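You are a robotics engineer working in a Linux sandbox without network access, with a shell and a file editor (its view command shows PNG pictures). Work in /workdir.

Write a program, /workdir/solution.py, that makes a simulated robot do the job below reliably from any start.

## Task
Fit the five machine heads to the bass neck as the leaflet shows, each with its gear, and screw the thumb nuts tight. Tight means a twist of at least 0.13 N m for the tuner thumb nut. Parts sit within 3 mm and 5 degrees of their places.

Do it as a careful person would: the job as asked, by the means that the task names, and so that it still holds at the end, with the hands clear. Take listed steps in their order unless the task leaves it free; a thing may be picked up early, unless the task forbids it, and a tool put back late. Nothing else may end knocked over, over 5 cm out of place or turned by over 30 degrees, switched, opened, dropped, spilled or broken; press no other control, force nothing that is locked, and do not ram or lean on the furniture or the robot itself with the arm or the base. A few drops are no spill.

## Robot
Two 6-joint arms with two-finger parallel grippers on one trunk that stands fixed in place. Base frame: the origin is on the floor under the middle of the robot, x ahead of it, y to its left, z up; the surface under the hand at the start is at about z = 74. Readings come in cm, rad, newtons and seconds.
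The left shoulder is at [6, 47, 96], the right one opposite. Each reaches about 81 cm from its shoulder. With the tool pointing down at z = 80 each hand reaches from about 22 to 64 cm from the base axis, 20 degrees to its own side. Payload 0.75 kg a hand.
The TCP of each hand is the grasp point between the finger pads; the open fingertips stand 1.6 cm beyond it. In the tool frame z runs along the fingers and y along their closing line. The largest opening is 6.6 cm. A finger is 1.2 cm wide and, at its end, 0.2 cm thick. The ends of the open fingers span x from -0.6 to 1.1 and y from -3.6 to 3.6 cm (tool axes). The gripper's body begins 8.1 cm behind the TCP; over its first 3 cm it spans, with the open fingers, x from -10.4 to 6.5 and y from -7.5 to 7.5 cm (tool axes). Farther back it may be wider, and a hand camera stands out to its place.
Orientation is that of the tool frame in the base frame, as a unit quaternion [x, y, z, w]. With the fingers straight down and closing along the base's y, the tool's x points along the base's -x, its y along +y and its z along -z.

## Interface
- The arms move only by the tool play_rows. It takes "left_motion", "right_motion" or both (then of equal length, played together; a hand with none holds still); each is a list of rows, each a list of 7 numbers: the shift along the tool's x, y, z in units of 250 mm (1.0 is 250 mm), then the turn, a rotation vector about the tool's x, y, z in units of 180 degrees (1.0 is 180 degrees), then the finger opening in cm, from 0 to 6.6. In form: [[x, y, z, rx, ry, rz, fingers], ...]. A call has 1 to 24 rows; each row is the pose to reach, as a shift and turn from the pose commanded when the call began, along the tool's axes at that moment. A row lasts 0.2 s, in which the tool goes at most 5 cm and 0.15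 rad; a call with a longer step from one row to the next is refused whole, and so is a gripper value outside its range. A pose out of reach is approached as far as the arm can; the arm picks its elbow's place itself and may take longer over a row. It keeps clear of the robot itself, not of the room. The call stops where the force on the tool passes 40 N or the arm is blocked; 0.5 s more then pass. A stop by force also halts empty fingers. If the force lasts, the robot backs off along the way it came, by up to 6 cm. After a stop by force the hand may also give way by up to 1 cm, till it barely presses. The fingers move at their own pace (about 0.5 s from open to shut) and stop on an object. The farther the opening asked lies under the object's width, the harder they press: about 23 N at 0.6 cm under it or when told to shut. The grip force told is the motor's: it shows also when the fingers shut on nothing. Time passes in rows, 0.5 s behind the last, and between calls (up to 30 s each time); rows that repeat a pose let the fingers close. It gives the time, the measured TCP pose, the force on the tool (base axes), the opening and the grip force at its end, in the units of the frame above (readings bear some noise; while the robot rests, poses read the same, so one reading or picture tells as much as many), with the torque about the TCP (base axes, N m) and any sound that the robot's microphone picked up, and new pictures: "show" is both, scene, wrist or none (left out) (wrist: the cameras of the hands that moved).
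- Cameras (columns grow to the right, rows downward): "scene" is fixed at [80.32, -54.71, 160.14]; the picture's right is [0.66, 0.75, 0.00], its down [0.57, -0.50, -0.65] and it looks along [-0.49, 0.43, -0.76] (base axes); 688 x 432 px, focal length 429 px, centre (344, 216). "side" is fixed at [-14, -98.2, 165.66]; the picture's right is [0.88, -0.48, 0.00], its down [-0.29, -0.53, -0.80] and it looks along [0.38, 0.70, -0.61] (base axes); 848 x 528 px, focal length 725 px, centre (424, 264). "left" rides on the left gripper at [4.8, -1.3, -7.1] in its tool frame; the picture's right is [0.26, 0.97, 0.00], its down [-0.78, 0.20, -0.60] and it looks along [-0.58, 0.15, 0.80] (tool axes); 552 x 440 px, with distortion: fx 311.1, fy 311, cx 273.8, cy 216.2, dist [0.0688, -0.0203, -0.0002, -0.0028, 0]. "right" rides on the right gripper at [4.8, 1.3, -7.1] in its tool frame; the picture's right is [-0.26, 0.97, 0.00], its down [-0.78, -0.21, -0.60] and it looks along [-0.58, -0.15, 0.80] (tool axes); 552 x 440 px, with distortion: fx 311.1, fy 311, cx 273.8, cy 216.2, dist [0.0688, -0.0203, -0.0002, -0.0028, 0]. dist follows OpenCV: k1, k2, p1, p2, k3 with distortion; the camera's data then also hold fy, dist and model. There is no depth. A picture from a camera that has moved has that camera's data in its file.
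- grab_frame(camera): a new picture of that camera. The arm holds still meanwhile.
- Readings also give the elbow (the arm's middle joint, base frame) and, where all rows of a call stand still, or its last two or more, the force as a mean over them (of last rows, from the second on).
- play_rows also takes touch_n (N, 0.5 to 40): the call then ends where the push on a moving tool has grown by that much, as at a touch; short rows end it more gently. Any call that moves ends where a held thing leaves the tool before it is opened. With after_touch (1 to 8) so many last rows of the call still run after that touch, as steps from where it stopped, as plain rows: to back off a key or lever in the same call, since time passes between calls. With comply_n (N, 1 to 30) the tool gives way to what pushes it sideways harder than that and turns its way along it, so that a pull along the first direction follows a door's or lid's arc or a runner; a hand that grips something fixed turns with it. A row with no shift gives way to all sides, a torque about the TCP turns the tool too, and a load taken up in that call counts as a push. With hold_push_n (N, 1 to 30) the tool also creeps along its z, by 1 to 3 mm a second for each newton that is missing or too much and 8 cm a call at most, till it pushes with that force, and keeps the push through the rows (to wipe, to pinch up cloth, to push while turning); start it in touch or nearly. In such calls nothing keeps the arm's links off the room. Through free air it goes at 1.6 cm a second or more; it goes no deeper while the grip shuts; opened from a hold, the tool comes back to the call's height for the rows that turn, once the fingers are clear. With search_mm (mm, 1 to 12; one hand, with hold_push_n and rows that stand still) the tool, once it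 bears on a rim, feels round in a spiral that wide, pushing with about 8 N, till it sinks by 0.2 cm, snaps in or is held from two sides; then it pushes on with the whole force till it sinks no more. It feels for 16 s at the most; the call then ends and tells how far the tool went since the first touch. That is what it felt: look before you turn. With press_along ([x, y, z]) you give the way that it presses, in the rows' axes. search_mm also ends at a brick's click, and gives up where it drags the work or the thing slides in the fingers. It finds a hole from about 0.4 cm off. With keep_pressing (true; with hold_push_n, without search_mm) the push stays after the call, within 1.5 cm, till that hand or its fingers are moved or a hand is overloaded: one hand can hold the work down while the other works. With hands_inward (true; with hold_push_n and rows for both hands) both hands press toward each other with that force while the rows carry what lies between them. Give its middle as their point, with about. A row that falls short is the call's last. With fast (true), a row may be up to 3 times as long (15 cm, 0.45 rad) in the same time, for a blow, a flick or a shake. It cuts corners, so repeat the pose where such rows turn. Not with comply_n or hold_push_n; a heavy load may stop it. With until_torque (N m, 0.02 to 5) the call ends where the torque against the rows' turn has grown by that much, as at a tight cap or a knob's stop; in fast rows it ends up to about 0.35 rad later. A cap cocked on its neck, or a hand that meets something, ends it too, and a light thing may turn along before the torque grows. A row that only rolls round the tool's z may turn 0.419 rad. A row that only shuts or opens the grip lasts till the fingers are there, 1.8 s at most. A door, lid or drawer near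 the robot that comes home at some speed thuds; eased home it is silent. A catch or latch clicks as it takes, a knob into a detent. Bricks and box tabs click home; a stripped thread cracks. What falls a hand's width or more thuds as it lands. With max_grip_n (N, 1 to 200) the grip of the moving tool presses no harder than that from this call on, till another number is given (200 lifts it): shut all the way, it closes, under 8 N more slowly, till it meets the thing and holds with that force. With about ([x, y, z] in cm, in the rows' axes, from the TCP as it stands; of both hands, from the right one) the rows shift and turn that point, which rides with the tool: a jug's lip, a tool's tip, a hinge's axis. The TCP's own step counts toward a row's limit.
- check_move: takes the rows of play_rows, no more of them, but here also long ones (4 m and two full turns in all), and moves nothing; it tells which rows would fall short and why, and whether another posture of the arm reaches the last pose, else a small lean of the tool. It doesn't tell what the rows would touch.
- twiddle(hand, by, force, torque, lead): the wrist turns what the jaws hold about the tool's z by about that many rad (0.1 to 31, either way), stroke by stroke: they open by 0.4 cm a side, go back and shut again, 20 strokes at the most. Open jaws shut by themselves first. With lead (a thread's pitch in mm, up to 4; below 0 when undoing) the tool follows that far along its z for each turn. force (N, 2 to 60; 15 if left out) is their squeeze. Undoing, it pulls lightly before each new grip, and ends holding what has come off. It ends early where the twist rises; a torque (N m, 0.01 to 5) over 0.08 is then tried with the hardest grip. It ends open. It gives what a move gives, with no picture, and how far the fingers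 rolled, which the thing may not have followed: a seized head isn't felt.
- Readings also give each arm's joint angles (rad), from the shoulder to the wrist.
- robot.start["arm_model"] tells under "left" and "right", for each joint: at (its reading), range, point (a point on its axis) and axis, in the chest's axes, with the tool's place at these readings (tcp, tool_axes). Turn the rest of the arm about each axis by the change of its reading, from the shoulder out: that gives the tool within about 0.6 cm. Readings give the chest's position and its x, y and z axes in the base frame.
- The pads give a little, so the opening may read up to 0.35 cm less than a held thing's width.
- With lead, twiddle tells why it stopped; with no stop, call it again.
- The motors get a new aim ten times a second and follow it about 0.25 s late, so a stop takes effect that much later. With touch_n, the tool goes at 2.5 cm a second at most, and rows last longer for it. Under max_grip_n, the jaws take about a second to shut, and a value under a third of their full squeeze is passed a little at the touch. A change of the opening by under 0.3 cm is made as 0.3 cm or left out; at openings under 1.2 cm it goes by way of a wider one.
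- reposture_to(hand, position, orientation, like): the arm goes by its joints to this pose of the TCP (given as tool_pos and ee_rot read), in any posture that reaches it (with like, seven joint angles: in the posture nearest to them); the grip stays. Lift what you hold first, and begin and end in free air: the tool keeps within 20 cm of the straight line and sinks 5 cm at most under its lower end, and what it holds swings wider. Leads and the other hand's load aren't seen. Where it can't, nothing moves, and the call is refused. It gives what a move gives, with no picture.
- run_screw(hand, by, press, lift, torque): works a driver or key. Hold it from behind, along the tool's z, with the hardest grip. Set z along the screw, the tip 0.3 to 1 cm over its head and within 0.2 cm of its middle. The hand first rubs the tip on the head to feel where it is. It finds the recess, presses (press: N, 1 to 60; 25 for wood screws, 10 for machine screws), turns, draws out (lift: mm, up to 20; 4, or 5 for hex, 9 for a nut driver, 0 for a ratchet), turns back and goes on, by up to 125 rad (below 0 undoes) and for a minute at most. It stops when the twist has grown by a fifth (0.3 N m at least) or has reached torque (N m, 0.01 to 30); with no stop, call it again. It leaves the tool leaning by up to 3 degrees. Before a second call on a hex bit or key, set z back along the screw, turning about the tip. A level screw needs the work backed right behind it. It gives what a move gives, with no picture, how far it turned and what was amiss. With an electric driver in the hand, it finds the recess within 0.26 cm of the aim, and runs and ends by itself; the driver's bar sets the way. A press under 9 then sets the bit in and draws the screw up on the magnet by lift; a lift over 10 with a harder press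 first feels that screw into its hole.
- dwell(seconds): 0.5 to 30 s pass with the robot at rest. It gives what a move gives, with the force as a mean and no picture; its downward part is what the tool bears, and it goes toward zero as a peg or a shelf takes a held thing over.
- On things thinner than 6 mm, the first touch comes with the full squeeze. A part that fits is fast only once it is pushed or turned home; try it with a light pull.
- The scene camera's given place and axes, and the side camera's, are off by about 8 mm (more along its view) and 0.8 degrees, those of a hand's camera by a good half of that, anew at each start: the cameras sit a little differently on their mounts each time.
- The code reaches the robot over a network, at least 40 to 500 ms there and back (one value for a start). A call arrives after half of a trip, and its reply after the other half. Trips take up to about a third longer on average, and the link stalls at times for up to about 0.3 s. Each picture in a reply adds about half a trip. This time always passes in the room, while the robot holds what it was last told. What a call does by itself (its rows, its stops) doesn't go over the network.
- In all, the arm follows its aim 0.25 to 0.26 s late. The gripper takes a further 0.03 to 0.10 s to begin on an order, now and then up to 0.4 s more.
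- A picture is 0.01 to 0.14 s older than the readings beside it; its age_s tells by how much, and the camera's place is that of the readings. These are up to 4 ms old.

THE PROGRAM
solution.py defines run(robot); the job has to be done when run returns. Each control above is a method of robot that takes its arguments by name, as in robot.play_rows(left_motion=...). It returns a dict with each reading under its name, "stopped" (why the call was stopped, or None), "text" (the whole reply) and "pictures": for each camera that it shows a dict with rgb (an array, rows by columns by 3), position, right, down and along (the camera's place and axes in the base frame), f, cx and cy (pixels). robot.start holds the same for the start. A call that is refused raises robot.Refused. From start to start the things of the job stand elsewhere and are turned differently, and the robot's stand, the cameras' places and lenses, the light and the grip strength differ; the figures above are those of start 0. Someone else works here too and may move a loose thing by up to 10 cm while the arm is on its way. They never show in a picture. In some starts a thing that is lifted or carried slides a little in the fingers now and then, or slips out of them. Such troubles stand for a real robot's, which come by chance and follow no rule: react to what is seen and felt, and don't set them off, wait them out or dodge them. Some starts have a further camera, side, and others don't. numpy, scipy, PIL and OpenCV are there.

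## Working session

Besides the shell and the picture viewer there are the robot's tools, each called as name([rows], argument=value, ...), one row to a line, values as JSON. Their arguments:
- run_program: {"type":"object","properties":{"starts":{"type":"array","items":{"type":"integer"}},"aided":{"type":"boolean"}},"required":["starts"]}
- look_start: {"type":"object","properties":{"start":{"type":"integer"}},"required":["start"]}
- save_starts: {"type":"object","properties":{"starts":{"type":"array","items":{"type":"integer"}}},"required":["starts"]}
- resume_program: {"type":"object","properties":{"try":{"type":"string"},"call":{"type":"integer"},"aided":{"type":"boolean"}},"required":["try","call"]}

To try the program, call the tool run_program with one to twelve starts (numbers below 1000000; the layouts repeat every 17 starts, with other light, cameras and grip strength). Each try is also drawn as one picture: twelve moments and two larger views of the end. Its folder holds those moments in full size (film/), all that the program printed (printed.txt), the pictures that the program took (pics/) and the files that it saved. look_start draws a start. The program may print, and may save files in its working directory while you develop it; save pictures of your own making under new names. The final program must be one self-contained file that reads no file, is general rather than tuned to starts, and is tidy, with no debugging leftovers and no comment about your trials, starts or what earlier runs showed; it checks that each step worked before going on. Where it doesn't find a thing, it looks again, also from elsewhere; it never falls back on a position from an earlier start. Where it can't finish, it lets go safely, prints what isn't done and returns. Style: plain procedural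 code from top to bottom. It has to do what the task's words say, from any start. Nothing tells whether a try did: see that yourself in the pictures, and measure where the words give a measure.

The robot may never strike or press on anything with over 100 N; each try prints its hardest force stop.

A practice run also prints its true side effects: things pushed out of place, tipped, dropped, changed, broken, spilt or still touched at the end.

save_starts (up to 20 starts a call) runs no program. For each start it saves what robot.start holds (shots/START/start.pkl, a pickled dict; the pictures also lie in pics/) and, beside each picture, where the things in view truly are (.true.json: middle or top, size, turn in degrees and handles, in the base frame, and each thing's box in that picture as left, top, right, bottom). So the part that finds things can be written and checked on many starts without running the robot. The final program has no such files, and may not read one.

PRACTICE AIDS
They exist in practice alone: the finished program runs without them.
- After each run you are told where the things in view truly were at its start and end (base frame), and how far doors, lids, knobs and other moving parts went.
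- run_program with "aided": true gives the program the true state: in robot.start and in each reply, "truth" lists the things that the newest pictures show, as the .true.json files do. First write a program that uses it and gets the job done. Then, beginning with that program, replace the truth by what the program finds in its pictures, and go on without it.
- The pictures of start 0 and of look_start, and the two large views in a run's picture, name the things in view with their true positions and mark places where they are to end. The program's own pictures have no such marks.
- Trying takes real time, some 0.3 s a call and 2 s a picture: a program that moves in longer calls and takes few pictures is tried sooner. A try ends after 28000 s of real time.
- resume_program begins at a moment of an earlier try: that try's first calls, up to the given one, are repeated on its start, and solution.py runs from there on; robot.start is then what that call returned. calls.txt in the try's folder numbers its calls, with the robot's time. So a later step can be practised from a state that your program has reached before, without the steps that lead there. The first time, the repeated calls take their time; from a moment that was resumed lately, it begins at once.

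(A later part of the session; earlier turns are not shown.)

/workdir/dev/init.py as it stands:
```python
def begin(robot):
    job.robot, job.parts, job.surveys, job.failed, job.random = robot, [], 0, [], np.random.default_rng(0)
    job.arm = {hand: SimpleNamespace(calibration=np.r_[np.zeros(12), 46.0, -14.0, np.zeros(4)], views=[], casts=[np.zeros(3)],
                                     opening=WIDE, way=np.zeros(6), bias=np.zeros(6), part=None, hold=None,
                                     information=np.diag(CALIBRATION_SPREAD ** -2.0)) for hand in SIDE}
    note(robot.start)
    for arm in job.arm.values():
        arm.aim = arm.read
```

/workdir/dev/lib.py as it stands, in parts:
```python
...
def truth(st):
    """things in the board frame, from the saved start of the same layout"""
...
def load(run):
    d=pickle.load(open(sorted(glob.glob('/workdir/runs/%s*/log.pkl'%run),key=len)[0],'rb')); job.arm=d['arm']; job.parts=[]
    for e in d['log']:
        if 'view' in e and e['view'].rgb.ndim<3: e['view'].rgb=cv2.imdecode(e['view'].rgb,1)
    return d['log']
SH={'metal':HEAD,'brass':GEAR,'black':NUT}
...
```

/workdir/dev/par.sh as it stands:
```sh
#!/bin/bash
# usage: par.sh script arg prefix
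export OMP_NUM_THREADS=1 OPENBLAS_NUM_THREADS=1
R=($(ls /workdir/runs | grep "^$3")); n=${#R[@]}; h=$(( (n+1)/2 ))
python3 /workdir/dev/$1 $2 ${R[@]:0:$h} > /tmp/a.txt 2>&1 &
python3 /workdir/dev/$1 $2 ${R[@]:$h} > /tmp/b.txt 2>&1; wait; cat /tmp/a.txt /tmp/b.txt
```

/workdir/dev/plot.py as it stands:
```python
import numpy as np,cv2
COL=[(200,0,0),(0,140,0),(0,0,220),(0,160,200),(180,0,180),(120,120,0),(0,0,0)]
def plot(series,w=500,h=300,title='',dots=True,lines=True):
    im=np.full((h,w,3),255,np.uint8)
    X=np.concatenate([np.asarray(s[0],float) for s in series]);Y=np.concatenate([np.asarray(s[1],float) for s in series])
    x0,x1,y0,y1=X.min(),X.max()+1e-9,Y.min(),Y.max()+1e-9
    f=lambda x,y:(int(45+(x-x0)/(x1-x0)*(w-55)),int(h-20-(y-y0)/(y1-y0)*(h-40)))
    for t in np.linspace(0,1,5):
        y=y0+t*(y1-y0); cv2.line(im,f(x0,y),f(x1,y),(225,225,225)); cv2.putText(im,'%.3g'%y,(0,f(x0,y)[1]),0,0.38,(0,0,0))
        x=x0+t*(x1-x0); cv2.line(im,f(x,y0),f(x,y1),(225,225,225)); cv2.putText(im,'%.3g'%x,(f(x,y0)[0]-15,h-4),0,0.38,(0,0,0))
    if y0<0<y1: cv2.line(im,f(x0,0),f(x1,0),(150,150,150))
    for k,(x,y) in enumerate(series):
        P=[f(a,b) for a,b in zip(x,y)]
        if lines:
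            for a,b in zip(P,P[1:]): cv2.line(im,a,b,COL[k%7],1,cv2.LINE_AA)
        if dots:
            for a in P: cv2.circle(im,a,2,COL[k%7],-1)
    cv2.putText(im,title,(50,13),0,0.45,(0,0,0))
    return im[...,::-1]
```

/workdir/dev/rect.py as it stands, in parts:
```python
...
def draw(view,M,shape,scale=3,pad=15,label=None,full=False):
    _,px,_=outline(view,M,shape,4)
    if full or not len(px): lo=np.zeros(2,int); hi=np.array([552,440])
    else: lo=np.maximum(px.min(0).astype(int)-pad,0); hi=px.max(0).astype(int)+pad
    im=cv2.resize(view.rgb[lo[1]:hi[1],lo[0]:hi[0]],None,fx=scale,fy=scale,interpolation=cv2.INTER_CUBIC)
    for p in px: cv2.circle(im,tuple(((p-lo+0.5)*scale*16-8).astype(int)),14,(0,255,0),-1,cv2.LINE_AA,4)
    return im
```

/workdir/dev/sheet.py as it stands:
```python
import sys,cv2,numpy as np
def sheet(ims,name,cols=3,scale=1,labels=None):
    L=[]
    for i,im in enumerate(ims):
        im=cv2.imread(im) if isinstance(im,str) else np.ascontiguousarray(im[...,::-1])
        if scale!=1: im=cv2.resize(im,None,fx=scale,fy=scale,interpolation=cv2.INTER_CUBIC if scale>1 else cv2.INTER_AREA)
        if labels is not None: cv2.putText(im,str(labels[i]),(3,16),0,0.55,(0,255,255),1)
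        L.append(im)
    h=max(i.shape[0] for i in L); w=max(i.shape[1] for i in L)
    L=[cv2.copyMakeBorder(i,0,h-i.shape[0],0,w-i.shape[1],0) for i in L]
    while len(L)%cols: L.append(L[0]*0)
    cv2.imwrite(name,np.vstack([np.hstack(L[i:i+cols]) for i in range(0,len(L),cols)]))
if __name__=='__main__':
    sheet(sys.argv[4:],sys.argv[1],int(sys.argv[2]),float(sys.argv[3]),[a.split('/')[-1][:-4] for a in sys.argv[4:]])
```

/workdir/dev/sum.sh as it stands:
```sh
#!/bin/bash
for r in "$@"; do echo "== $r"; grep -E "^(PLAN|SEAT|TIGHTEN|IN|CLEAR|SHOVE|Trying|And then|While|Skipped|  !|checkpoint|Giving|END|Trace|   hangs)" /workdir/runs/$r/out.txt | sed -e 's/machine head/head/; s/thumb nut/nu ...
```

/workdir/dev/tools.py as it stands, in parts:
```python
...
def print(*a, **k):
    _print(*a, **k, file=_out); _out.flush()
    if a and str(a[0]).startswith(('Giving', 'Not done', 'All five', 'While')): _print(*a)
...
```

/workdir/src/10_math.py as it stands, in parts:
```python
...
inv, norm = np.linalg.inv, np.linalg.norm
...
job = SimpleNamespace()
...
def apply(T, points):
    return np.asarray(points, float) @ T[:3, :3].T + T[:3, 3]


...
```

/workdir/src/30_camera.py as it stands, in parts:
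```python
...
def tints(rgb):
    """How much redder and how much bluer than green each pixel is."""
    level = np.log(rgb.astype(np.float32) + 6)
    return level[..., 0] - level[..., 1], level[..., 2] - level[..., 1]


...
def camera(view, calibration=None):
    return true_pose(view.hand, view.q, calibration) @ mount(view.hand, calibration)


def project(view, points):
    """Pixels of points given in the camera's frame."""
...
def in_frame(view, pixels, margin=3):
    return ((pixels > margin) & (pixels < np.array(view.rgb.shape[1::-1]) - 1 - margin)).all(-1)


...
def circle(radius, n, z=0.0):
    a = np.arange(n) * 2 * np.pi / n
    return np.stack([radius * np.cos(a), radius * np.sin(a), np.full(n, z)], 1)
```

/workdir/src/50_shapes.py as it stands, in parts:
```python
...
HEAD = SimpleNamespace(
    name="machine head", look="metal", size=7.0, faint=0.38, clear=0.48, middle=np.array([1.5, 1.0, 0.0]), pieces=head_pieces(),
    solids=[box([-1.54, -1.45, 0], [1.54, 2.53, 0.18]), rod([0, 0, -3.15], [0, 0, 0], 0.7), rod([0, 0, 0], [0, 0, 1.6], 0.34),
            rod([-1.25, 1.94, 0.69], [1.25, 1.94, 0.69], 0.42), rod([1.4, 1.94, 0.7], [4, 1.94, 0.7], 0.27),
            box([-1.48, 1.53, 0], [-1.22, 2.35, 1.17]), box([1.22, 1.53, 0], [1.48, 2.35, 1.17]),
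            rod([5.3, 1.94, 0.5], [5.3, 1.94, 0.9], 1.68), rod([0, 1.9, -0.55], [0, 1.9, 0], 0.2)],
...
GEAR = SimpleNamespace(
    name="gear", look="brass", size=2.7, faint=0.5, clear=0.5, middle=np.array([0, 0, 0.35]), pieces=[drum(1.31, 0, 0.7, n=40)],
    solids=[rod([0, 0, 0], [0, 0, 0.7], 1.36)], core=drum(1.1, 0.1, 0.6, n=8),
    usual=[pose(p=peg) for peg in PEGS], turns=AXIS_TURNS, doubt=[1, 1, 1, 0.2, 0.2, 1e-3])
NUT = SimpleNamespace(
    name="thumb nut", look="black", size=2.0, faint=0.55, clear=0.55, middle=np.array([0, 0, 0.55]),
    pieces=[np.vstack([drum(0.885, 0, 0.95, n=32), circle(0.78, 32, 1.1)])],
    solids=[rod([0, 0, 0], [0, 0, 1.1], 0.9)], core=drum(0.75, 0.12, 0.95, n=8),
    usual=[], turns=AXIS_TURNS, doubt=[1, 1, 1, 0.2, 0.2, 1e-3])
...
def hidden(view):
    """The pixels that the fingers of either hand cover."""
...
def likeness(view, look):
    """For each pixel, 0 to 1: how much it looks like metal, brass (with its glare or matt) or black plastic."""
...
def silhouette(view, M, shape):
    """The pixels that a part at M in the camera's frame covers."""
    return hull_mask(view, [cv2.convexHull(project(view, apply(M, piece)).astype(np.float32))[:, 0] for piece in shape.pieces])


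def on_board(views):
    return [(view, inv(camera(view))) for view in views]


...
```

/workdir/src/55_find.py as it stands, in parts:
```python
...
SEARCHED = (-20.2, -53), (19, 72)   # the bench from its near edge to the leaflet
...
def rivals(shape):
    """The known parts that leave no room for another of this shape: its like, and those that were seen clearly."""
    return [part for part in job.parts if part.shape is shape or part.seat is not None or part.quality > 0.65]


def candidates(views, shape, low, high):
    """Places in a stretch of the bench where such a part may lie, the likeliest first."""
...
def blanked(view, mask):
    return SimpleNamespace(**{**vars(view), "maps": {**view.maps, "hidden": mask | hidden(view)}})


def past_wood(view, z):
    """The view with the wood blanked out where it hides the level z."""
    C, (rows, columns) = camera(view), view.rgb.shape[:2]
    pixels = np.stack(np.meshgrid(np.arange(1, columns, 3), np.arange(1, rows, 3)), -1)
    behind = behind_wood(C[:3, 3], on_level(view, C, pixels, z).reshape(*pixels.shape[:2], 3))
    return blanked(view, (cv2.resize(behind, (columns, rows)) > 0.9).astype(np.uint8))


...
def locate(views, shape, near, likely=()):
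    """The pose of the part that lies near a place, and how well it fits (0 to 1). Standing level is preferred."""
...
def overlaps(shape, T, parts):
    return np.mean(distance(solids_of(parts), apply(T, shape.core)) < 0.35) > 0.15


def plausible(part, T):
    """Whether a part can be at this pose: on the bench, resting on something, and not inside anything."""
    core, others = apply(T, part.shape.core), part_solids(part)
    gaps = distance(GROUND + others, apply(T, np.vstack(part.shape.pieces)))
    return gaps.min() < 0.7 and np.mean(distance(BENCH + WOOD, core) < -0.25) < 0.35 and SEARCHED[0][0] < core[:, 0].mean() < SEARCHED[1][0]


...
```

View /workdir/v/a.png

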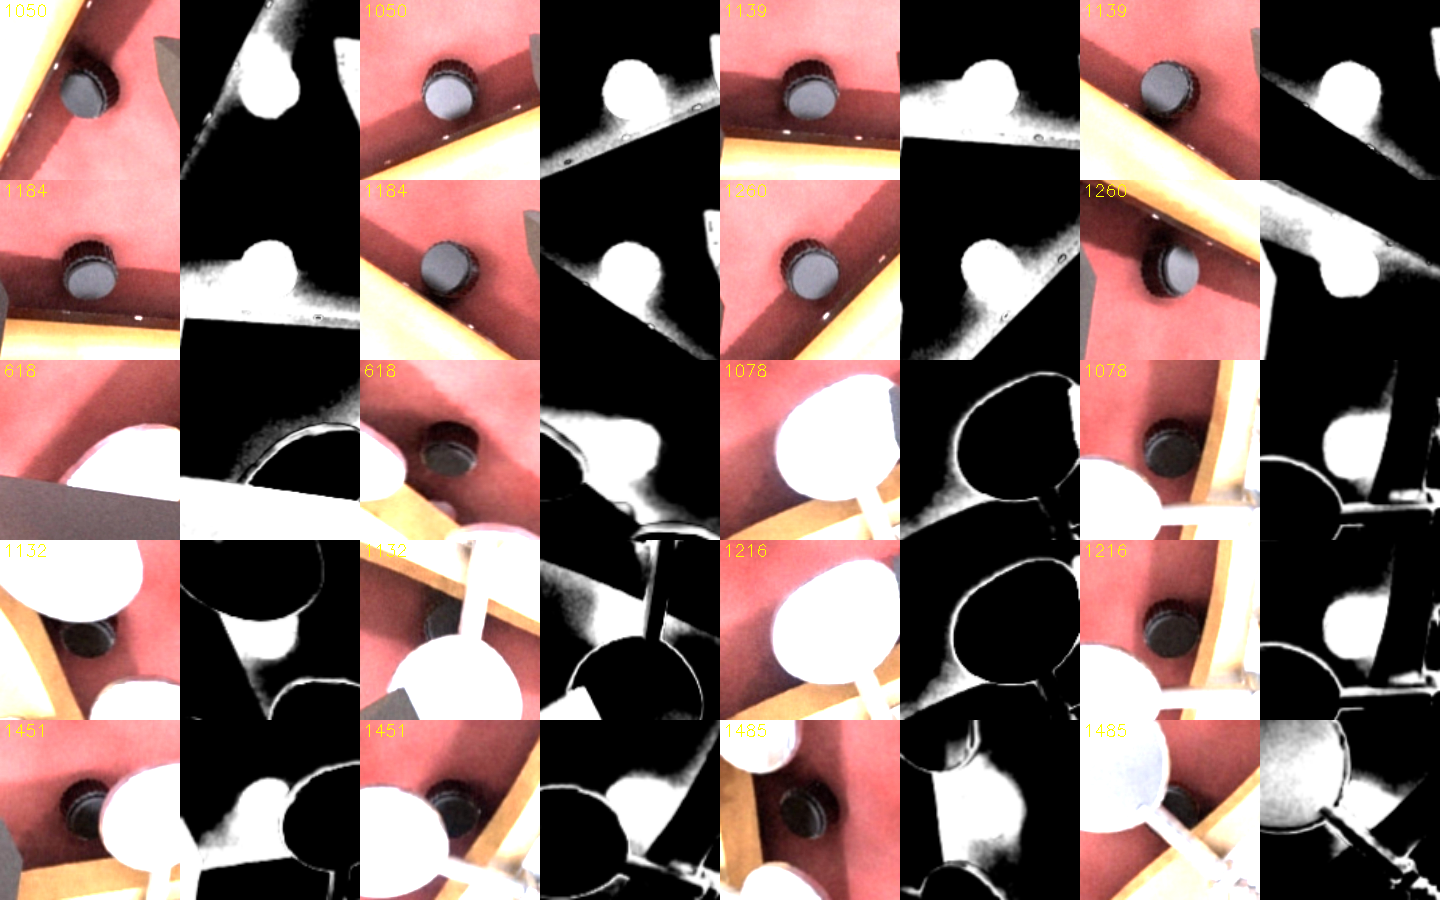

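```bash
cd /workdir && cat > dev/t_nutfeat.py <<'E'
exec(open('/workdir/dev/lib.py').read())
def paddles_off(view):
    mask=hidden(view); M=inv(camera(view))
    for p in job.parts:
        if p.shape is HEAD and p.seat is not None:
            mask=mask|cv2.dilate(silhouette(view,M@p.T,SimpleNamespace(pieces=[HEAD.pieces[5],HEAD.pieces[7]])),np.ones((7,7),np.uint8))
    return blanked(view,mask)
_contrast=contrast
contrast=lambda v,T: 1.0
def feats(V,T,near):
    V=[past_wood(v,near[2]) for v in V if in_frame(v, project(v, apply(inv(camera(v)), near)), 20)]
    S=on_board(V); rows=[]
    for view,M in S:
        inside=silhouette(view,M@T,NUT); like=likeness(view,'black')
        around=cv2.dilate(inside, np.ones((15, 15), np.uint8)) > cv2.dilate(inside, np.ones((7, 7), np.uint8))
        ins=(inside>hidden(view)); ar=around&(hidden(view)==0)
        if ins.sum()<0.4*inside.sum() or ins.sum()<20 or ar.sum()<10: continue
        rgb=cv2.GaussianBlur(view.rgb.astype(np.float32),(0,0),0.7)*view.gains; red,blue=tints(rgb); lv=np.log(rgb.max(2)+6)
        rows.append([like[ins].mean()-np.percentile(like[around],75), np.percentile(red[ins],25),np.median(red[ins]),np.percentile(red[ar],25),np.median(red[ar]),np.median(lv[ins]),np.percentile(lv[ar],25),np.median(lv[ar]),like[ins].mean(),norm((M@T)[:3,3]),ins.sum()/inside.sum(),ar.sum()/around.sum()])
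    return _contrast(S,T),np.array(rows)
out=[]
for run in sys.argv[2:]:
    st=int(run.split('start')[1]); t,B=truth(st); true=[p for p,_,_ in t['black']]
    if run=='050_start17': true.append(np.array([-1.1,13,75.8]))
    d=pickle.load(open('/workdir/runs/%s/log.pkl'%run,'rb')); job.arm=d['arm']; G={}
    for e in d['log']:
        if e['tag']=='survey' or e['tag']=='inspect' and e['shape']=='black': G.setdefault((e['n'],e['tag']),[]).append(e)
    for (n,tag),es in G.items():
        V=[e['view'] for e in es]
        for v in V: v.rgb=cv2.imdecode(v.rgb,1)
        job.parts=[SimpleNamespace(shape=SH[a],T=T,seat=s,quality=0.8) for a,T,s in es[0]['parts'] if s is not None or a!='black']
        V=[paddles_off(v) for v in V]
        if tag=='survey': places=candidates(V,NUT,*SEARCHED)[:14]
        elif 'H' in es[0]: places=[apply(es[0]['H'],NUT.middle)]
        else: continue
        for p in places:
            T,q=locate(V,NUT,p)
            if T is None or q<0.3: continue
            m=apply(T,NUT.middle); part=SimpleNamespace(shape=NUT,T=T,seat=None)
            if not plausible(part,T) or overlaps(NUT,T,rivals(NUT)): continue
            c,rows=feats(V,T,p)
            out.append(dict(run=run,n=n,tag=tag,m=m,q=q,c=c,rows=rows,off=min(norm(m-x) for x in true),tilt=abs(T[2,2])))
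        for v in V: v.maps={}
    print(run,len(out),flush=True)
pickle.dump(out,open('/tmp/nutfeat_%s_%s.pkl'%(sys.argv[1],sys.argv[2]),'wb'))
E
rm -f /tmp/nutfeat_*; time dev/par.sh t_nutfeat.py x '0\(45\|50\)_'
```

```text
045_start1 13
045_start10 39
045_start11 55
045_start14 70
045_start15 147
045_start2 204
045_start3 224
045_start4 277
045_start6 294
045_start7 310
045_start8 329
045_start9 351
050_start17 126
050_start18 176
050_start19 219
050_start20 234
050_start21 252
050_start24 287
050_start25 300
050_start30 329
050_start31 344
050_start32 360
050_start33 397
050_start63 418
real	7m42.558s
user	12m42.740s
sys	0m9.003s
```

```bash
cd /workdir && dev/sum.sh 050_start18 | sed -n '/checkpoint metal/,/checkpoint brass/p'; dev/sum.sh 050_start30 | sed -n '/checkpoint metal/,/checkpoint brass/p'; cat src/65_handle.py
```

```text
checkpoint metal call 371 clock 755.4
PLAN 380 t785 gear 0 right rim 28 [-6.2 -3.5 76.1] tilt 0 [ 6.2 17.4 80.2] 0.36 q 0.81
IN gear after 0 [-0.21 -0.12 -0.13]
SEAT gear 0 [ 0.03 0.05 -0.02] [-1.8 -1.4 -0.9] q 0.65
PLAN 418 t864 gear 1 right rim -20 [-6.3 -9.1 76.1] tilt 0 [ 6.1 11.5 80.2] 0.12 q 0.80
IN gear after 0 [ 0.04 0.05 -0.04]
SEAT gear 1 [-0.05 0.01 0.02] [-3.4 1.9 0.4] q 0.75
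PLAN 457 t936 gear 2 right rim -10 [ -6.3 -14.7 76.1] tilt 0 [ 1.7 9.6 80.2] 0.03 q 0.74
IN gear after 1 [0.14 0.06 0.05]
SEAT gear 2 [ 0.07 -0.04 0.06] [-1.6 2.6 -0.7] q 0.76
PLAN 501 t1018 gear 3 right rim 20 [ -6.3 -20.3 76.1] tilt 0 [ 1.8 15.4 80.2] 0.13 q 0.75
 ! 513 play_rows right joints allow a turn about the tool's z of: [1.047, -5.061] | stopped in row 6 (right hand): the held thing left the t
Trying again: the right hand was stopped: stopped in row 6 (right hand): the held thing left the tool; the commanded pose is now the measure
And then: the right hand's camera can't get a view
PLAN 520 t1055 gear 3 right rim 20 [ -6.3 -25.9 76.1] tilt 0 [ 1.8 15.4 80.2] 0.13 q 0.85
IN gear after 0 [-0.05 -0.04 -0.03]
SEAT gear 3 [ 0.02 -0.06 0.12] [1.1 2. 0.5] q 0.77
Trying again: no gear lies where one was seen
Skipped a view: the right hand's camera can't get a view
Trying again: no hand can get hold of the gear
Trying again: no hand can get hold of the gear
Trying again: no hand can get hold of the gear
Skipped a view: the right hand's camera can't get a view
Skipped a view: the left hand's camera can't get a view
Trying again: no hand can get hold of the gear
Trying again: no hand can get hold of the gear
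Trying again: no hand can get hold of the gear
Skipped a view: the left hand's camera can't get a view
Trying again: no hand can get hold of the gear
Trying again: no hand can get hold of the gear
Trying again: no hand can get hold of the gear
Skipped a view: the left hand's camera can't get a view
PLAN 741 t1557 gear 4 right rim 35 [ 0.3 -14.1 75.3] tilt 0 [ 1.7 21.3 80.2] 0.43 q 0.71
IN gear after 0 [0.07 0.03 0.11]
SEAT gear 4 [ 0.13 -0.09 0.1 ] [-3.5 -1.5 0.2] q 0.69
checkpoint brass call 772 clock 1621.6
checkpoint metal call 314 clock 630.7
Trying again: no gear lies where one was seen
PLAN 328 t665 gear 0 left rim 10 [-6.2 -3.5 76. ] tilt 0 [ 6.1 17.4 80.2] 0.06 q 0.71
IN gear after 0 [0.11 0.05 0.04]
SEAT gear 0 [0. 0.04 0.17] [ 7. 0.1 -0.5] q 0.64
PLAN 368 t745 gear 1 left rim -28 [-6.2 -9.1 76. ] tilt 0 [ 6.2 11.6 80.2] 0.24 q 0.81
IN gear after 0 [-0.03 -0.02 0.17]
SEAT gear 1 [-0.13 0.08 0.09] [ 4.1 0.4 -0.1] q 0.60
PLAN 406 t826 gear 2 right rim 28 [ -6.2 -25.9 76. ] tilt 0 [ 1.8 9.7 80.2] 0.24 q 0.75
IN gear after 0 [ 0.16 -0.05 -0.02]
SEAT gear 2 [ 0.2 -0.06 0.12] [-5. -1.3 -1. ] q 0.69
PLAN 473 t970 gear 3 right rim 41 [ -6.2 -14.7 76. ] tilt 0 [ 1.8 15.4 80.2] 0.61 q 0.80
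IN gear after 0 [0.17 0.16 0.01]
SEAT gear 3 [ 0.1 -0.01 0.13] [-6.7 -1.1 -0.4] q 0.63
PLAN 511 t1035 gear 4 right rim 0 [ -6.2 -20.3 76. ] tilt 0 [-13.5 -2. 75.3] 0.6 q 0.73
Trying again: no hand can get hold of the gear
PLAN 543 t1098 gear 4 left rim 0 [-13.4 -2.1 75.3] tilt 0 [ 1.8 21.2 80.2] 0 q 0.73
IN gear after 0 [ 0.06 0.01 -0. ]
SEAT gear 4 [0.04 0.01 0.04] [-0.8 -1.5 -0.5] q 0.69
checkpoint brass call 573 clock 1146.5


# ---------------------------------------------------------------- picking up and putting down

PINCH = pose(p=TIP - 0.4 * UP)


def held_pose(hand):
    return tool(hand) @ job.arm[hand].hold


def grips(hand, grasp):
    """Whether the fingers stand as wide as this grasp needs."""
    return -min(0.5, grasp.width / 4) < job.arm[hand].width - grasp.width < 0.15


def note_hold(hand, T):
    """The fingers have shut on a part at T, which has centred it between them."""
    arm = job.arm[hand]
    meant = inv(arm.grasp.T)
    arm.hold = shifted(meant, (inv(tool(hand)) @ T - meant)[:3, 3] * [1, 0, 1])
    arm.first = arm.hold  # DEV


def check_hold(hand):
    """Look at the part in the fingers and note how it sits there. Gives the picture.

    A machine head mirrors the wood, so only a very clear fit counts as long as it seems to sit as before.
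    """
    arm, view = job.arm[hand], snap(hand)
    shape, sights = arm.part.shape, in_hand([view])
    fits = [fit(shape, sights, arm.hold, shape.slide, (4, 3, 2), PINCH)]
    steady = fits[0][1] > 0.47 and gap(fits[0][0], arm.hold)[1] < 0.17
    for swings in (np.linspace(-1, 1, 9), np.linspace(1.25, 2 * np.pi - 1.25, 16)):
        if shape is HEAD and max(share for _, share in fits) < 0.7:
            swung = [turned(arm.hold, [0, a, 0], PINCH[:3, 3]) for a in swings]
            fits += [fit(shape, sights, T, shape.slide, (10, 8, 6, 4, 3, 2), PINCH) for T in swung]
    hold, share = max(fits, key=lambda found: found[1] * cover(sights, shape, found[0])[0])
    n = len(outline(view, sights[0][1] @ hold, shape)[0])
    if n > (50 if shape is HEAD else 100) and share > (0.77 if shape is HEAD and steady else 0.5):
        arm.hold = hold
    arm.part.T = held_pose(hand)
    keep(view, 'hold', held=arm.hold, shape=shape.look, first=arm.first); print('   hold n %d share %.2f like %.2f w %.2f' % (n, share, cover(sights, shape, arm.hold)[0], arm.width), (inv(arm.first) @ hold)[:3, 3].round(2), np.degrees(turn_of(inv(arm.first) @ hold)).round(1))  # DEV
    if not grips(hand, arm.grasp) or shape is HEAD and share <= 0.5 and not steady:
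        raise Trouble("the %s has slipped in the fingers" % shape.name)
    return view


def actual_grasp(hand):
    arm = job.arm[hand]
    return SimpleNamespace(**{**vars(arm.grasp), "T": inv(arm.hold)})


def check_reach(hand, place):
    """Make sure that the part, as it now sits in the fingers, can still be brought to its place."""
    arm, grasp = job.arm[hand], actual_grasp(hand)
    solids = eased(obstacles(), 0.15)
    crooked = gap(grasp.T, arm.grasp.T)[1] > 0.1
    if slack(joints_for(hand, np.array([place, shifted(place, arm.part.shape.rise * UP)]) @ grasp.T)).min() < -0.03 or \
            crooked and np.isinf(grasp_costs(hand, [grasp], shifted(place, 0.2 * UP)[None], solids, 1)[0, 0]):
        raise Trouble("the %s sits too crooked in the fingers" % arm.part.shape.name)


def pick(part, step):
    """Close in on the part, with a last look on the way, take it and lift it."""
    hand, grasp, shape, arm = step.hand, step.grasp, part.shape, job.arm[step.hand]
    part.T = step.start
    job.failed.append((hand, part.T @ grasp.T))
    park(OTHER[hand])
    travel(hand, backed(part.T @ grasp.T, 3), grasp.opening)
    for back in (2.0, 1.2):
        view = snap(hand)
        T, quality = refit(part, [view], shape.shift)
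        keep(view, 'last', H=T, shape=shape.look); print('   last look q %.2f' % quality, (T - part.T)[:3, 3].round(2), np.degrees(gap(T, part.T)[1]).round(1))  # DEV
        if quality < 0.4 or gap(T, part.T)[0] > 0.7:
            raise Trouble("the %s no longer lies where it was seen" % shape.name)
        part.T = T
        move(hand, backed(part.T @ grasp.T, back), 0.5)
    move(hand, backed(part.T @ grasp.T, 0.5), 0.3)
    settle(hand, part.T @ grasp.T, 0.15)
    tell(hand, 'at part', part.T @ grasp.T)  # DEV
    set_fingers(hand, 0)
    tell(hand, 'shut', part.T @ grasp.T)  # DEV
    if not grips(hand, grasp):
        raise Trouble("the fingers missed the %s" % shape.name)
    arm.part, arm.grasp = part, grasp
    note_hold(hand, part.T)
    try:
        move(hand, shifted(tool(hand), shape.lift * UP), 0.5)
    except Trouble:
        let_go(hand)
        raise
    if shape.lift < shape.rise:
        move(hand, backed(tool(hand), 2.5), 0.5)
    check_hold(hand)
    job.failed.pop()


def let_go(hand):
    """Open the fingers and draw them back."""
    arm = job.arm[hand]
    arm.part.T, arm.part = held_pose(hand), None
    set_fingers(hand, arm.grasp.opening)
    move(hand, backed(tool(hand), 3), 0.6)


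def lower(hand, place, height, learn=0.6, step=0.3):
    """Bring the held part to a height over a place. Gives the height that it got to."""
    move(hand, shifted(place, height * UP) @ inv(job.arm[hand].hold), step, learn)
    tell(hand, 'lower %.2f got %s' % (height, (held_pose(hand) - place)[:3, 3].round(2)))  # DEV
    return held_pose(hand)[2, 3] - place[2, 3]


def lift(hand, place, height):
    """Raise the held part straight up until it is about this high over a place."""
    for extra in (0, 0.3, 0.6):
        short = height - (held_pose(hand) - place)[2, 3]
        if short > 0.25:
            move(hand, shifted(tool(hand), (short + extra) * UP), 0.3, 0)
            tell(hand, 'lift %.2f got %s' % (height, (held_pose(hand) - place)[:3, 3].round(2)))  # DEV


def hover(hand, place, height):
    """Bring the held part well over a place and ease it down to the height."""
    for above in (0.2, 0.1, 0.0):
        lower(hand, place, height + above)
        if norm((held_pose(hand) - place)[:3, 3] - (height + above) * UP) < 0.1:
            break


def carry(hand, place, height):
    """Take the held part to a height over its place, and look how it sits in the fingers there."""
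    check_reach(hand, place)
    travel(hand, shifted(place, height * UP) @ inv(job.arm[hand].hold))
    check_hold(hand)
    check_reach(hand, place)


def put_down(hand, place):
    """Lay the held part on the mat."""
    carry(hand, place, 3)
    lower(hand, place, 0.8, step=0.6)
    lower(hand, place, 0.0, 0)
    let_go(hand)


# ---------------------------------------------------------------- fitting the parts

# The step by which each part is lowered to feel for its hole or stud, and at how many spots it is tried.
HEAD.probe, GEAR.probe, NUT.probe = 0.3, 0.4, 0.5
HEAD.attempts, GEAR.attempts, NUT.attempts = 12, 14, 14
SPOTS = corners(np.arange(-15, 16) * 0.03, np.arange(-15, 16) * 0.03, [0])
STUD_SPREAD = [0.12, 0.12, 0.04, 0.002, 0.002, 0.02]   # how far a fitted head may seem to be from where it was seen


def fitted(shape, seat):
    return next((part for part in job.parts if part.shape is shape and part.seat == seat), None)


def touch_down(hand, place, rim, top):
    """Lower the held part from over the top by short steps, until it is well past the rim or stands on something."""
    step = job.arm[hand].part.shape.probe
    hover(hand, place, top + 0.2)
    height = lower(hand, place, top + 0.1 - step, 0)
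    for _ in range(6):
        if height < rim - 0.33:
            break
        before, height = height, lower(hand, place, max(height - step, rim - 0.25 - step), 0)
        if before - height < 0.04:
            break
    return height


def comes_off(hand, seat):
    """Lift the held part off what it stands on. A nut that has taken its thread brings the head along and goes back."""
    part, low = job.arm[hand].part, held_pose(hand)
    lift(hand, low, 0.85)
    if part.shape is not NUT:
        return True
    head, view, part.T = fitted(HEAD, seat), snap(hand), held_pose(hand)
    risen = shifted(head.T, (part.T - low)[2, 3] * UP)
    down, up = (refit(head, [view], STUD_SPREAD, start=T)[1] for T in (head.T, risen))
    keep(view, 'hangs', H=risen); print('   hangs? down %.2f up %.2f by %.2f' % (down, up, (risen - head.T)[2, 3]))  # DEV
    if up < max(down + 0.1, 0.45):
        return True
    lower(hand, low, 0.3)
    lower(hand, low, -0.15, 0)
    return False


def feel_in(hand, place, seat, rim, depth):
    """Try the held part wherever its hole or stud is likeliest to be, until it sinks this deep below the rim."""
    shape, misses, top = job.arm[hand].part.shape, [], rim
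    for attempt in range(shape.attempts):
        if shape is HEAD:
            find_neck(check_hold(hand))
            place = shifted(SEATS[seat], job.neck)
            check_reach(hand, shifted(place, 0.4 * UP))
        chance = np.exp(-0.5 * (norm(SPOTS, axis=1) / 0.16) ** 2)
        for miss in misses:
            chance *= 1 - 0.9 * np.exp(-0.5 * (norm((place[:3, 3] + SPOTS - miss)[:, :2], axis=1) / 0.08) ** 2)
        there = shifted(place, SPOTS[ndimage.gaussian_filter(chance.reshape(31, 31), 3).argmax()])
        height = touch_down(hand, there, rim, top)
        misses.append(held_pose(hand)[:3, 3])
        if height < rim - depth or not comes_off(hand, seat):
            print('IN', shape.name, 'after', attempt, (held_pose(hand) - place)[:3, 3].round(2))  # DEV
            return there
        top = np.clip(height, rim, rim + 0.3)
    raise Trouble("the %s doesn't go in" % shape.name)


def find_neck(view):
    """Note how far the neck has shifted in its rests, from the holes that this picture shows past the parts."""
    C, arm, shifts = camera(view), job.arm[view.hand], []
    covered = hidden(view).copy()
    for part in job.parts:
        if part.seat is not None or part is arm.part:
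            covered |= silhouette(view, inv(C) @ part.T, part.shape)
    covered, spots = cv2.dilate(covered, np.ones((7, 7), np.uint8)), dark_spots(view)[:, :2]
    for k, hole in enumerate(HOLES[:10]):
        pixel = project(view, apply(inv(C), hole + job.neck))
        if in_frame(view, pixel, 10) and not covered[int(pixel[1]), int(pixel[0])]:
            pixel = min([pixel, *spots], key=lambda spot: norm(spot - pixel) or 12)
            for _ in range(2):
                pixel = None if pixel is None else hole_middle(view, C, k, pixel)
            if pixel is not None:
                shifts.append(on_level(view, C, pixel, NECK_TOP)[0] - hole)
    print('   holes', np.round(shifts, 2).tolist())  # DEV
    job.neck = np.median(shifts, 0) if shifts else job.neck


def insert_head(hand, place, seat):
    """Put the post through its hole and the pin into the small one; lower the head as far as the fingers can go."""
    release = place[2, 3] - NECK_TOP
    carry(hand, place, HEAD.rise + 0.2 - release)
    lower(hand, place, 3.8 - release)
    place = feel_in(hand, place, seat, 3.1, 0.33)
    for height in (1.7, 0.9):
        lower(hand, place, height, 0.3)
    floor = max(-apply(inv(job.arm[hand].hold), gripper_points(job.arm[hand].width))[:, 2].min(), 0)
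    for yaw in (0, 0.05, -0.05, 0.1, -0.1, 0):
        if lower(hand, place @ pose(rot_z(yaw)), floor - 0.2 - 3 * abs(yaw), 0, 0.15) < floor + 0.22:
            break
    let_go(hand)


def find_stud(view, seat):
    """The foot of a machine head's stud, as this picture has it."""
    head = fitted(HEAD, seat)
    T, quality = refit(head, [view], STUD_SPREAD)
    keep(view, 'stud', H=T); print('   stud q %.2f' % quality, (T - head.T)[:3, 3].round(2))  # DEV
    return (T if quality > 0.45 else head.T)[:3, 3]


def over_stud(hand, place, seat):
    """Bring the held gear or nut over a stud. Gives its place by where the picture shows that machine head."""
    rise = job.arm[hand].part.shape.rise
    carry(hand, place, rise)
    lower(hand, place, rise - 0.2)
    return shifted(place, find_stud(check_hold(hand), seat) - fitted(HEAD, seat).T[:3, 3])


def insert_gear(hand, place, seat):
    """Thread the gear onto the stud and let it slide down. If the fingers feel it still up on the shoulder, do it again."""
    arm = job.arm[hand]
    for _ in range(4):
        there = feel_in(hand, over_stud(hand, place, seat), seat, 0.5, 0.28)
        set_fingers(hand, arm.grasp.opening)
        settle(hand, shifted(there, 0.08 * UP) @ arm.grasp.T, 0.15)
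        set_fingers(hand, arm.grasp.width - 0.8)
        tell(hand, 'feel gear', there @ arm.grasp.T)  # DEV
        if not grips(hand, arm.grasp):
            return let_go(hand)
        set_fingers(hand, 0)
        note_hold(hand, shifted(there, -0.18 * UP))
        lift(hand, place, GEAR.rise)
    raise Trouble("the gear doesn't slide down the stud")
```

```bash
cd /workdir && cat > dev/t_g18.py <<'E'
exec(open('/workdir/dev/lib.py').read())
ims=[];lab=[]
for run,lo,hi in (('050_start18',545,745),('050_start30',515,545)):
    L=load(run); seen=set()
    for e in L:
        if e['tag']=='inspect' and lo<e['n']<hi and 'H' in e:
            if e['n'] not in seen: print(run,e['n'],e['H'][:3,3].round(2),e['H'][:3,2].round(2))
            seen.add(e['n'])
            ims.append(cv2.resize(draw(e['view'],inv(e['C'])@e['H'],GEAR,2,40),(160,160))); lab.append(str(e['n']))
sheet(ims,'v/a.png',9,labels=lab)
E
python3 dev/t_g18.py
```

```text
050_start18 578 [12.63 34.07 78.79] [0.   0.85 0.52]
050_start18 612 [  0.27 -14.13  75.22] [ 0. -0.  1.]
050_start18 618 [  0.26 -14.13  75.24] [ 0. -0.  1.]
050_start18 625 [  0.25 -14.13  75.22] [ 0. -0.  1.]
050_start18 654 [  0.29 -14.12  75.23] [ 0. -0.  1.]
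050_start18 660 [  0.28 -14.12  75.22] [ 0. -0.  1.]
050_start18 667 [  0.29 -14.13  75.2 ] [ 0. -0.  1.]
050_start18 697 [  0.27 -14.11  75.25] [ 0. -0.  1.]
050_start18 703 [  0.3  -14.13  75.22] [ 0. -0.  1.]
050_start18 710 [  0.29 -14.14  75.22] [ 0. -0.  1.]
050_start18 741 [  0.25 -14.12  75.26] [ 0. -0.  1.]
050_start30 535 [-13.37  -2.08  75.23] [0. 0. 1.]
050_start30 543 [-13.39  -2.11  75.27] [-0.  0.  1.]
```

View /workdir/v/a.png

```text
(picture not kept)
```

```bash
cd /workdir && cat > dev/t_nutfeat2.py <<'E'
import pickle,glob,numpy as np
np.set_printoptions(suppress=True,precision=2,linewidth=200)
D=sum([pickle.load(open(f,'rb')) for f in glob.glob('/tmp/nutfeat_*')],[])
D=[d for d in D if len(d['rows'])]
print(len(D),sum(d['off']<0.8 for d in D))
import matplotlib; matplotlib.use('Agg'); import matplotlib.pyplot as plt
fig,ax=plt.subplots(2,3,figsize=(16,10)); ax=ax.ravel()
F={'c':lambda d:d['c'],'q':lambda d:d['q'],'red25in':lambda d:np.median(d['rows'][:,1]),'dred':lambda d:np.median(d['rows'][:,4]-d['rows'][:,1]),'dred25':lambda d:np.max(d['rows'][:,3]-d['rows'][:,1]),'dlev':lambda d:np.median(d['rows'][:,7]-d['rows'][:,5]),'redmed':lambda d:np.median(d['rows'][:,2])}
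for a,(x,y) in zip(ax,[('c','q'),('red25in','q'),('dred','q'),('dred25','q'),('c','dred25'),('red25in','dred')]):
    for lab,col,f in (('false','r',lambda d:d['off']>=2),('near','orange',lambda d:0.8<=d['off']<2),('true','g',lambda d:d['off']<0.8)):
        S=[d for d in D if f(d)]; a.scatter([F[x](d) for d in S],[F[y](d) for d in S],c=col,s=[25 if d['tag']=='inspect' else 7 for d in S],alpha=.6)
    a.set_xlabel(x);a.set_ylabel(y);a.grid()
plt.tight_layout();plt.savefig('/workdir/v/b.png',dpi=85)
E
python3 dev/t_nutfeat2.py || echo no-mpl
```

```text
747 398
no-mplTraceback (most recent call last):
  File "/workdir/dev/t_nutfeat2.py", line 6, in <module>
    import matplotlib; matplotlib.use('Agg'); import matplotlib.pyplot as plt
    ^^^^^^^^^^^^^^^^^
ModuleNotFoundError: No module named 'matplotlib'
```

```bash
cd /workdir && cat > dev/t_nutfeat2.py <<'E'
import pickle,glob,numpy as np,cv2
np.set_printoptions(suppress=True,precision=2,linewidth=200)
D=sum([pickle.load(open(f,'rb')) for f in glob.glob('/tmp/nutfeat_*')],[])
D=[d for d in D if len(d['rows'])]
F={'c':lambda d:d['c'],'q':lambda d:d['q'],'red25in':lambda d:np.median(d['rows'][:,1]),'dred':lambda d:np.median(d['rows'][:,4]-d['rows'][:,1]),'dred25':lambda d:np.max(d['rows'][:,3]-d['rows'][:,1]),'dlev':lambda d:np.median(d['rows'][:,7]-d['rows'][:,5]),'redmed':lambda d:np.median(d['rows'][:,2])}
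def scat(x,y,W=480):
    im=np.full((W,W,3),255,np.uint8); X=np.array([F[x](d) for d in D]); Y=np.array([F[y](d) for d in D])
    x0,x1,y0,y1=X.min()-.03,X.max()+.03,Y.min()-.03,Y.max()+.03
    px=lambda a,b:(int((a-x0)/(x1-x0)*W),int(W-(b-y0)/(y1-y0)*W))
    for g in np.arange(-1,3,0.2):
        cv2.line(im,px(g,y0),px(g,y1),(220,)*3); cv2.line(im,px(x0,g),px(x1,g),(220,)*3)
        cv2.putText(im,'%.1f'%g,(px(g,y0)[0],W-4),0,.4,(0,0,0)); cv2.putText(im,'%.1f'%g,(2,px(x0,g)[1]),0,.4,(0,0,0))
    for d,a,b in zip(D,X,Y):
        cv2.circle(im,px(a,b),4 if d['tag']=='inspect' else 2,(0,150,0) if d['off']<0.8 else (0,160,255) if d['off']<2 else (0,0,255),-1 if d['tag']!='inspect' else 1)
    cv2.putText(im,'%s vs x=%s'%(y,x),(60,16),0,.6,(0,0,0)); cv2.rectangle(im,(0,0),(W-1,W-1),(0,0,0)); return im
if __name__=='__main__':
    P=[scat(*p) for p in [('c','q'),('red25in','q'),('dred','q'),('dred25','q'),('c','dred25'),('red25in','dred')]]
    cv2.imwrite('/workdir/v/b.png',np.vstack([np.hstack(P[:3]),np.hstack(P[3:])]))
E
python3 dev/t_nutfeat2.py
```

```text
(no output)
```

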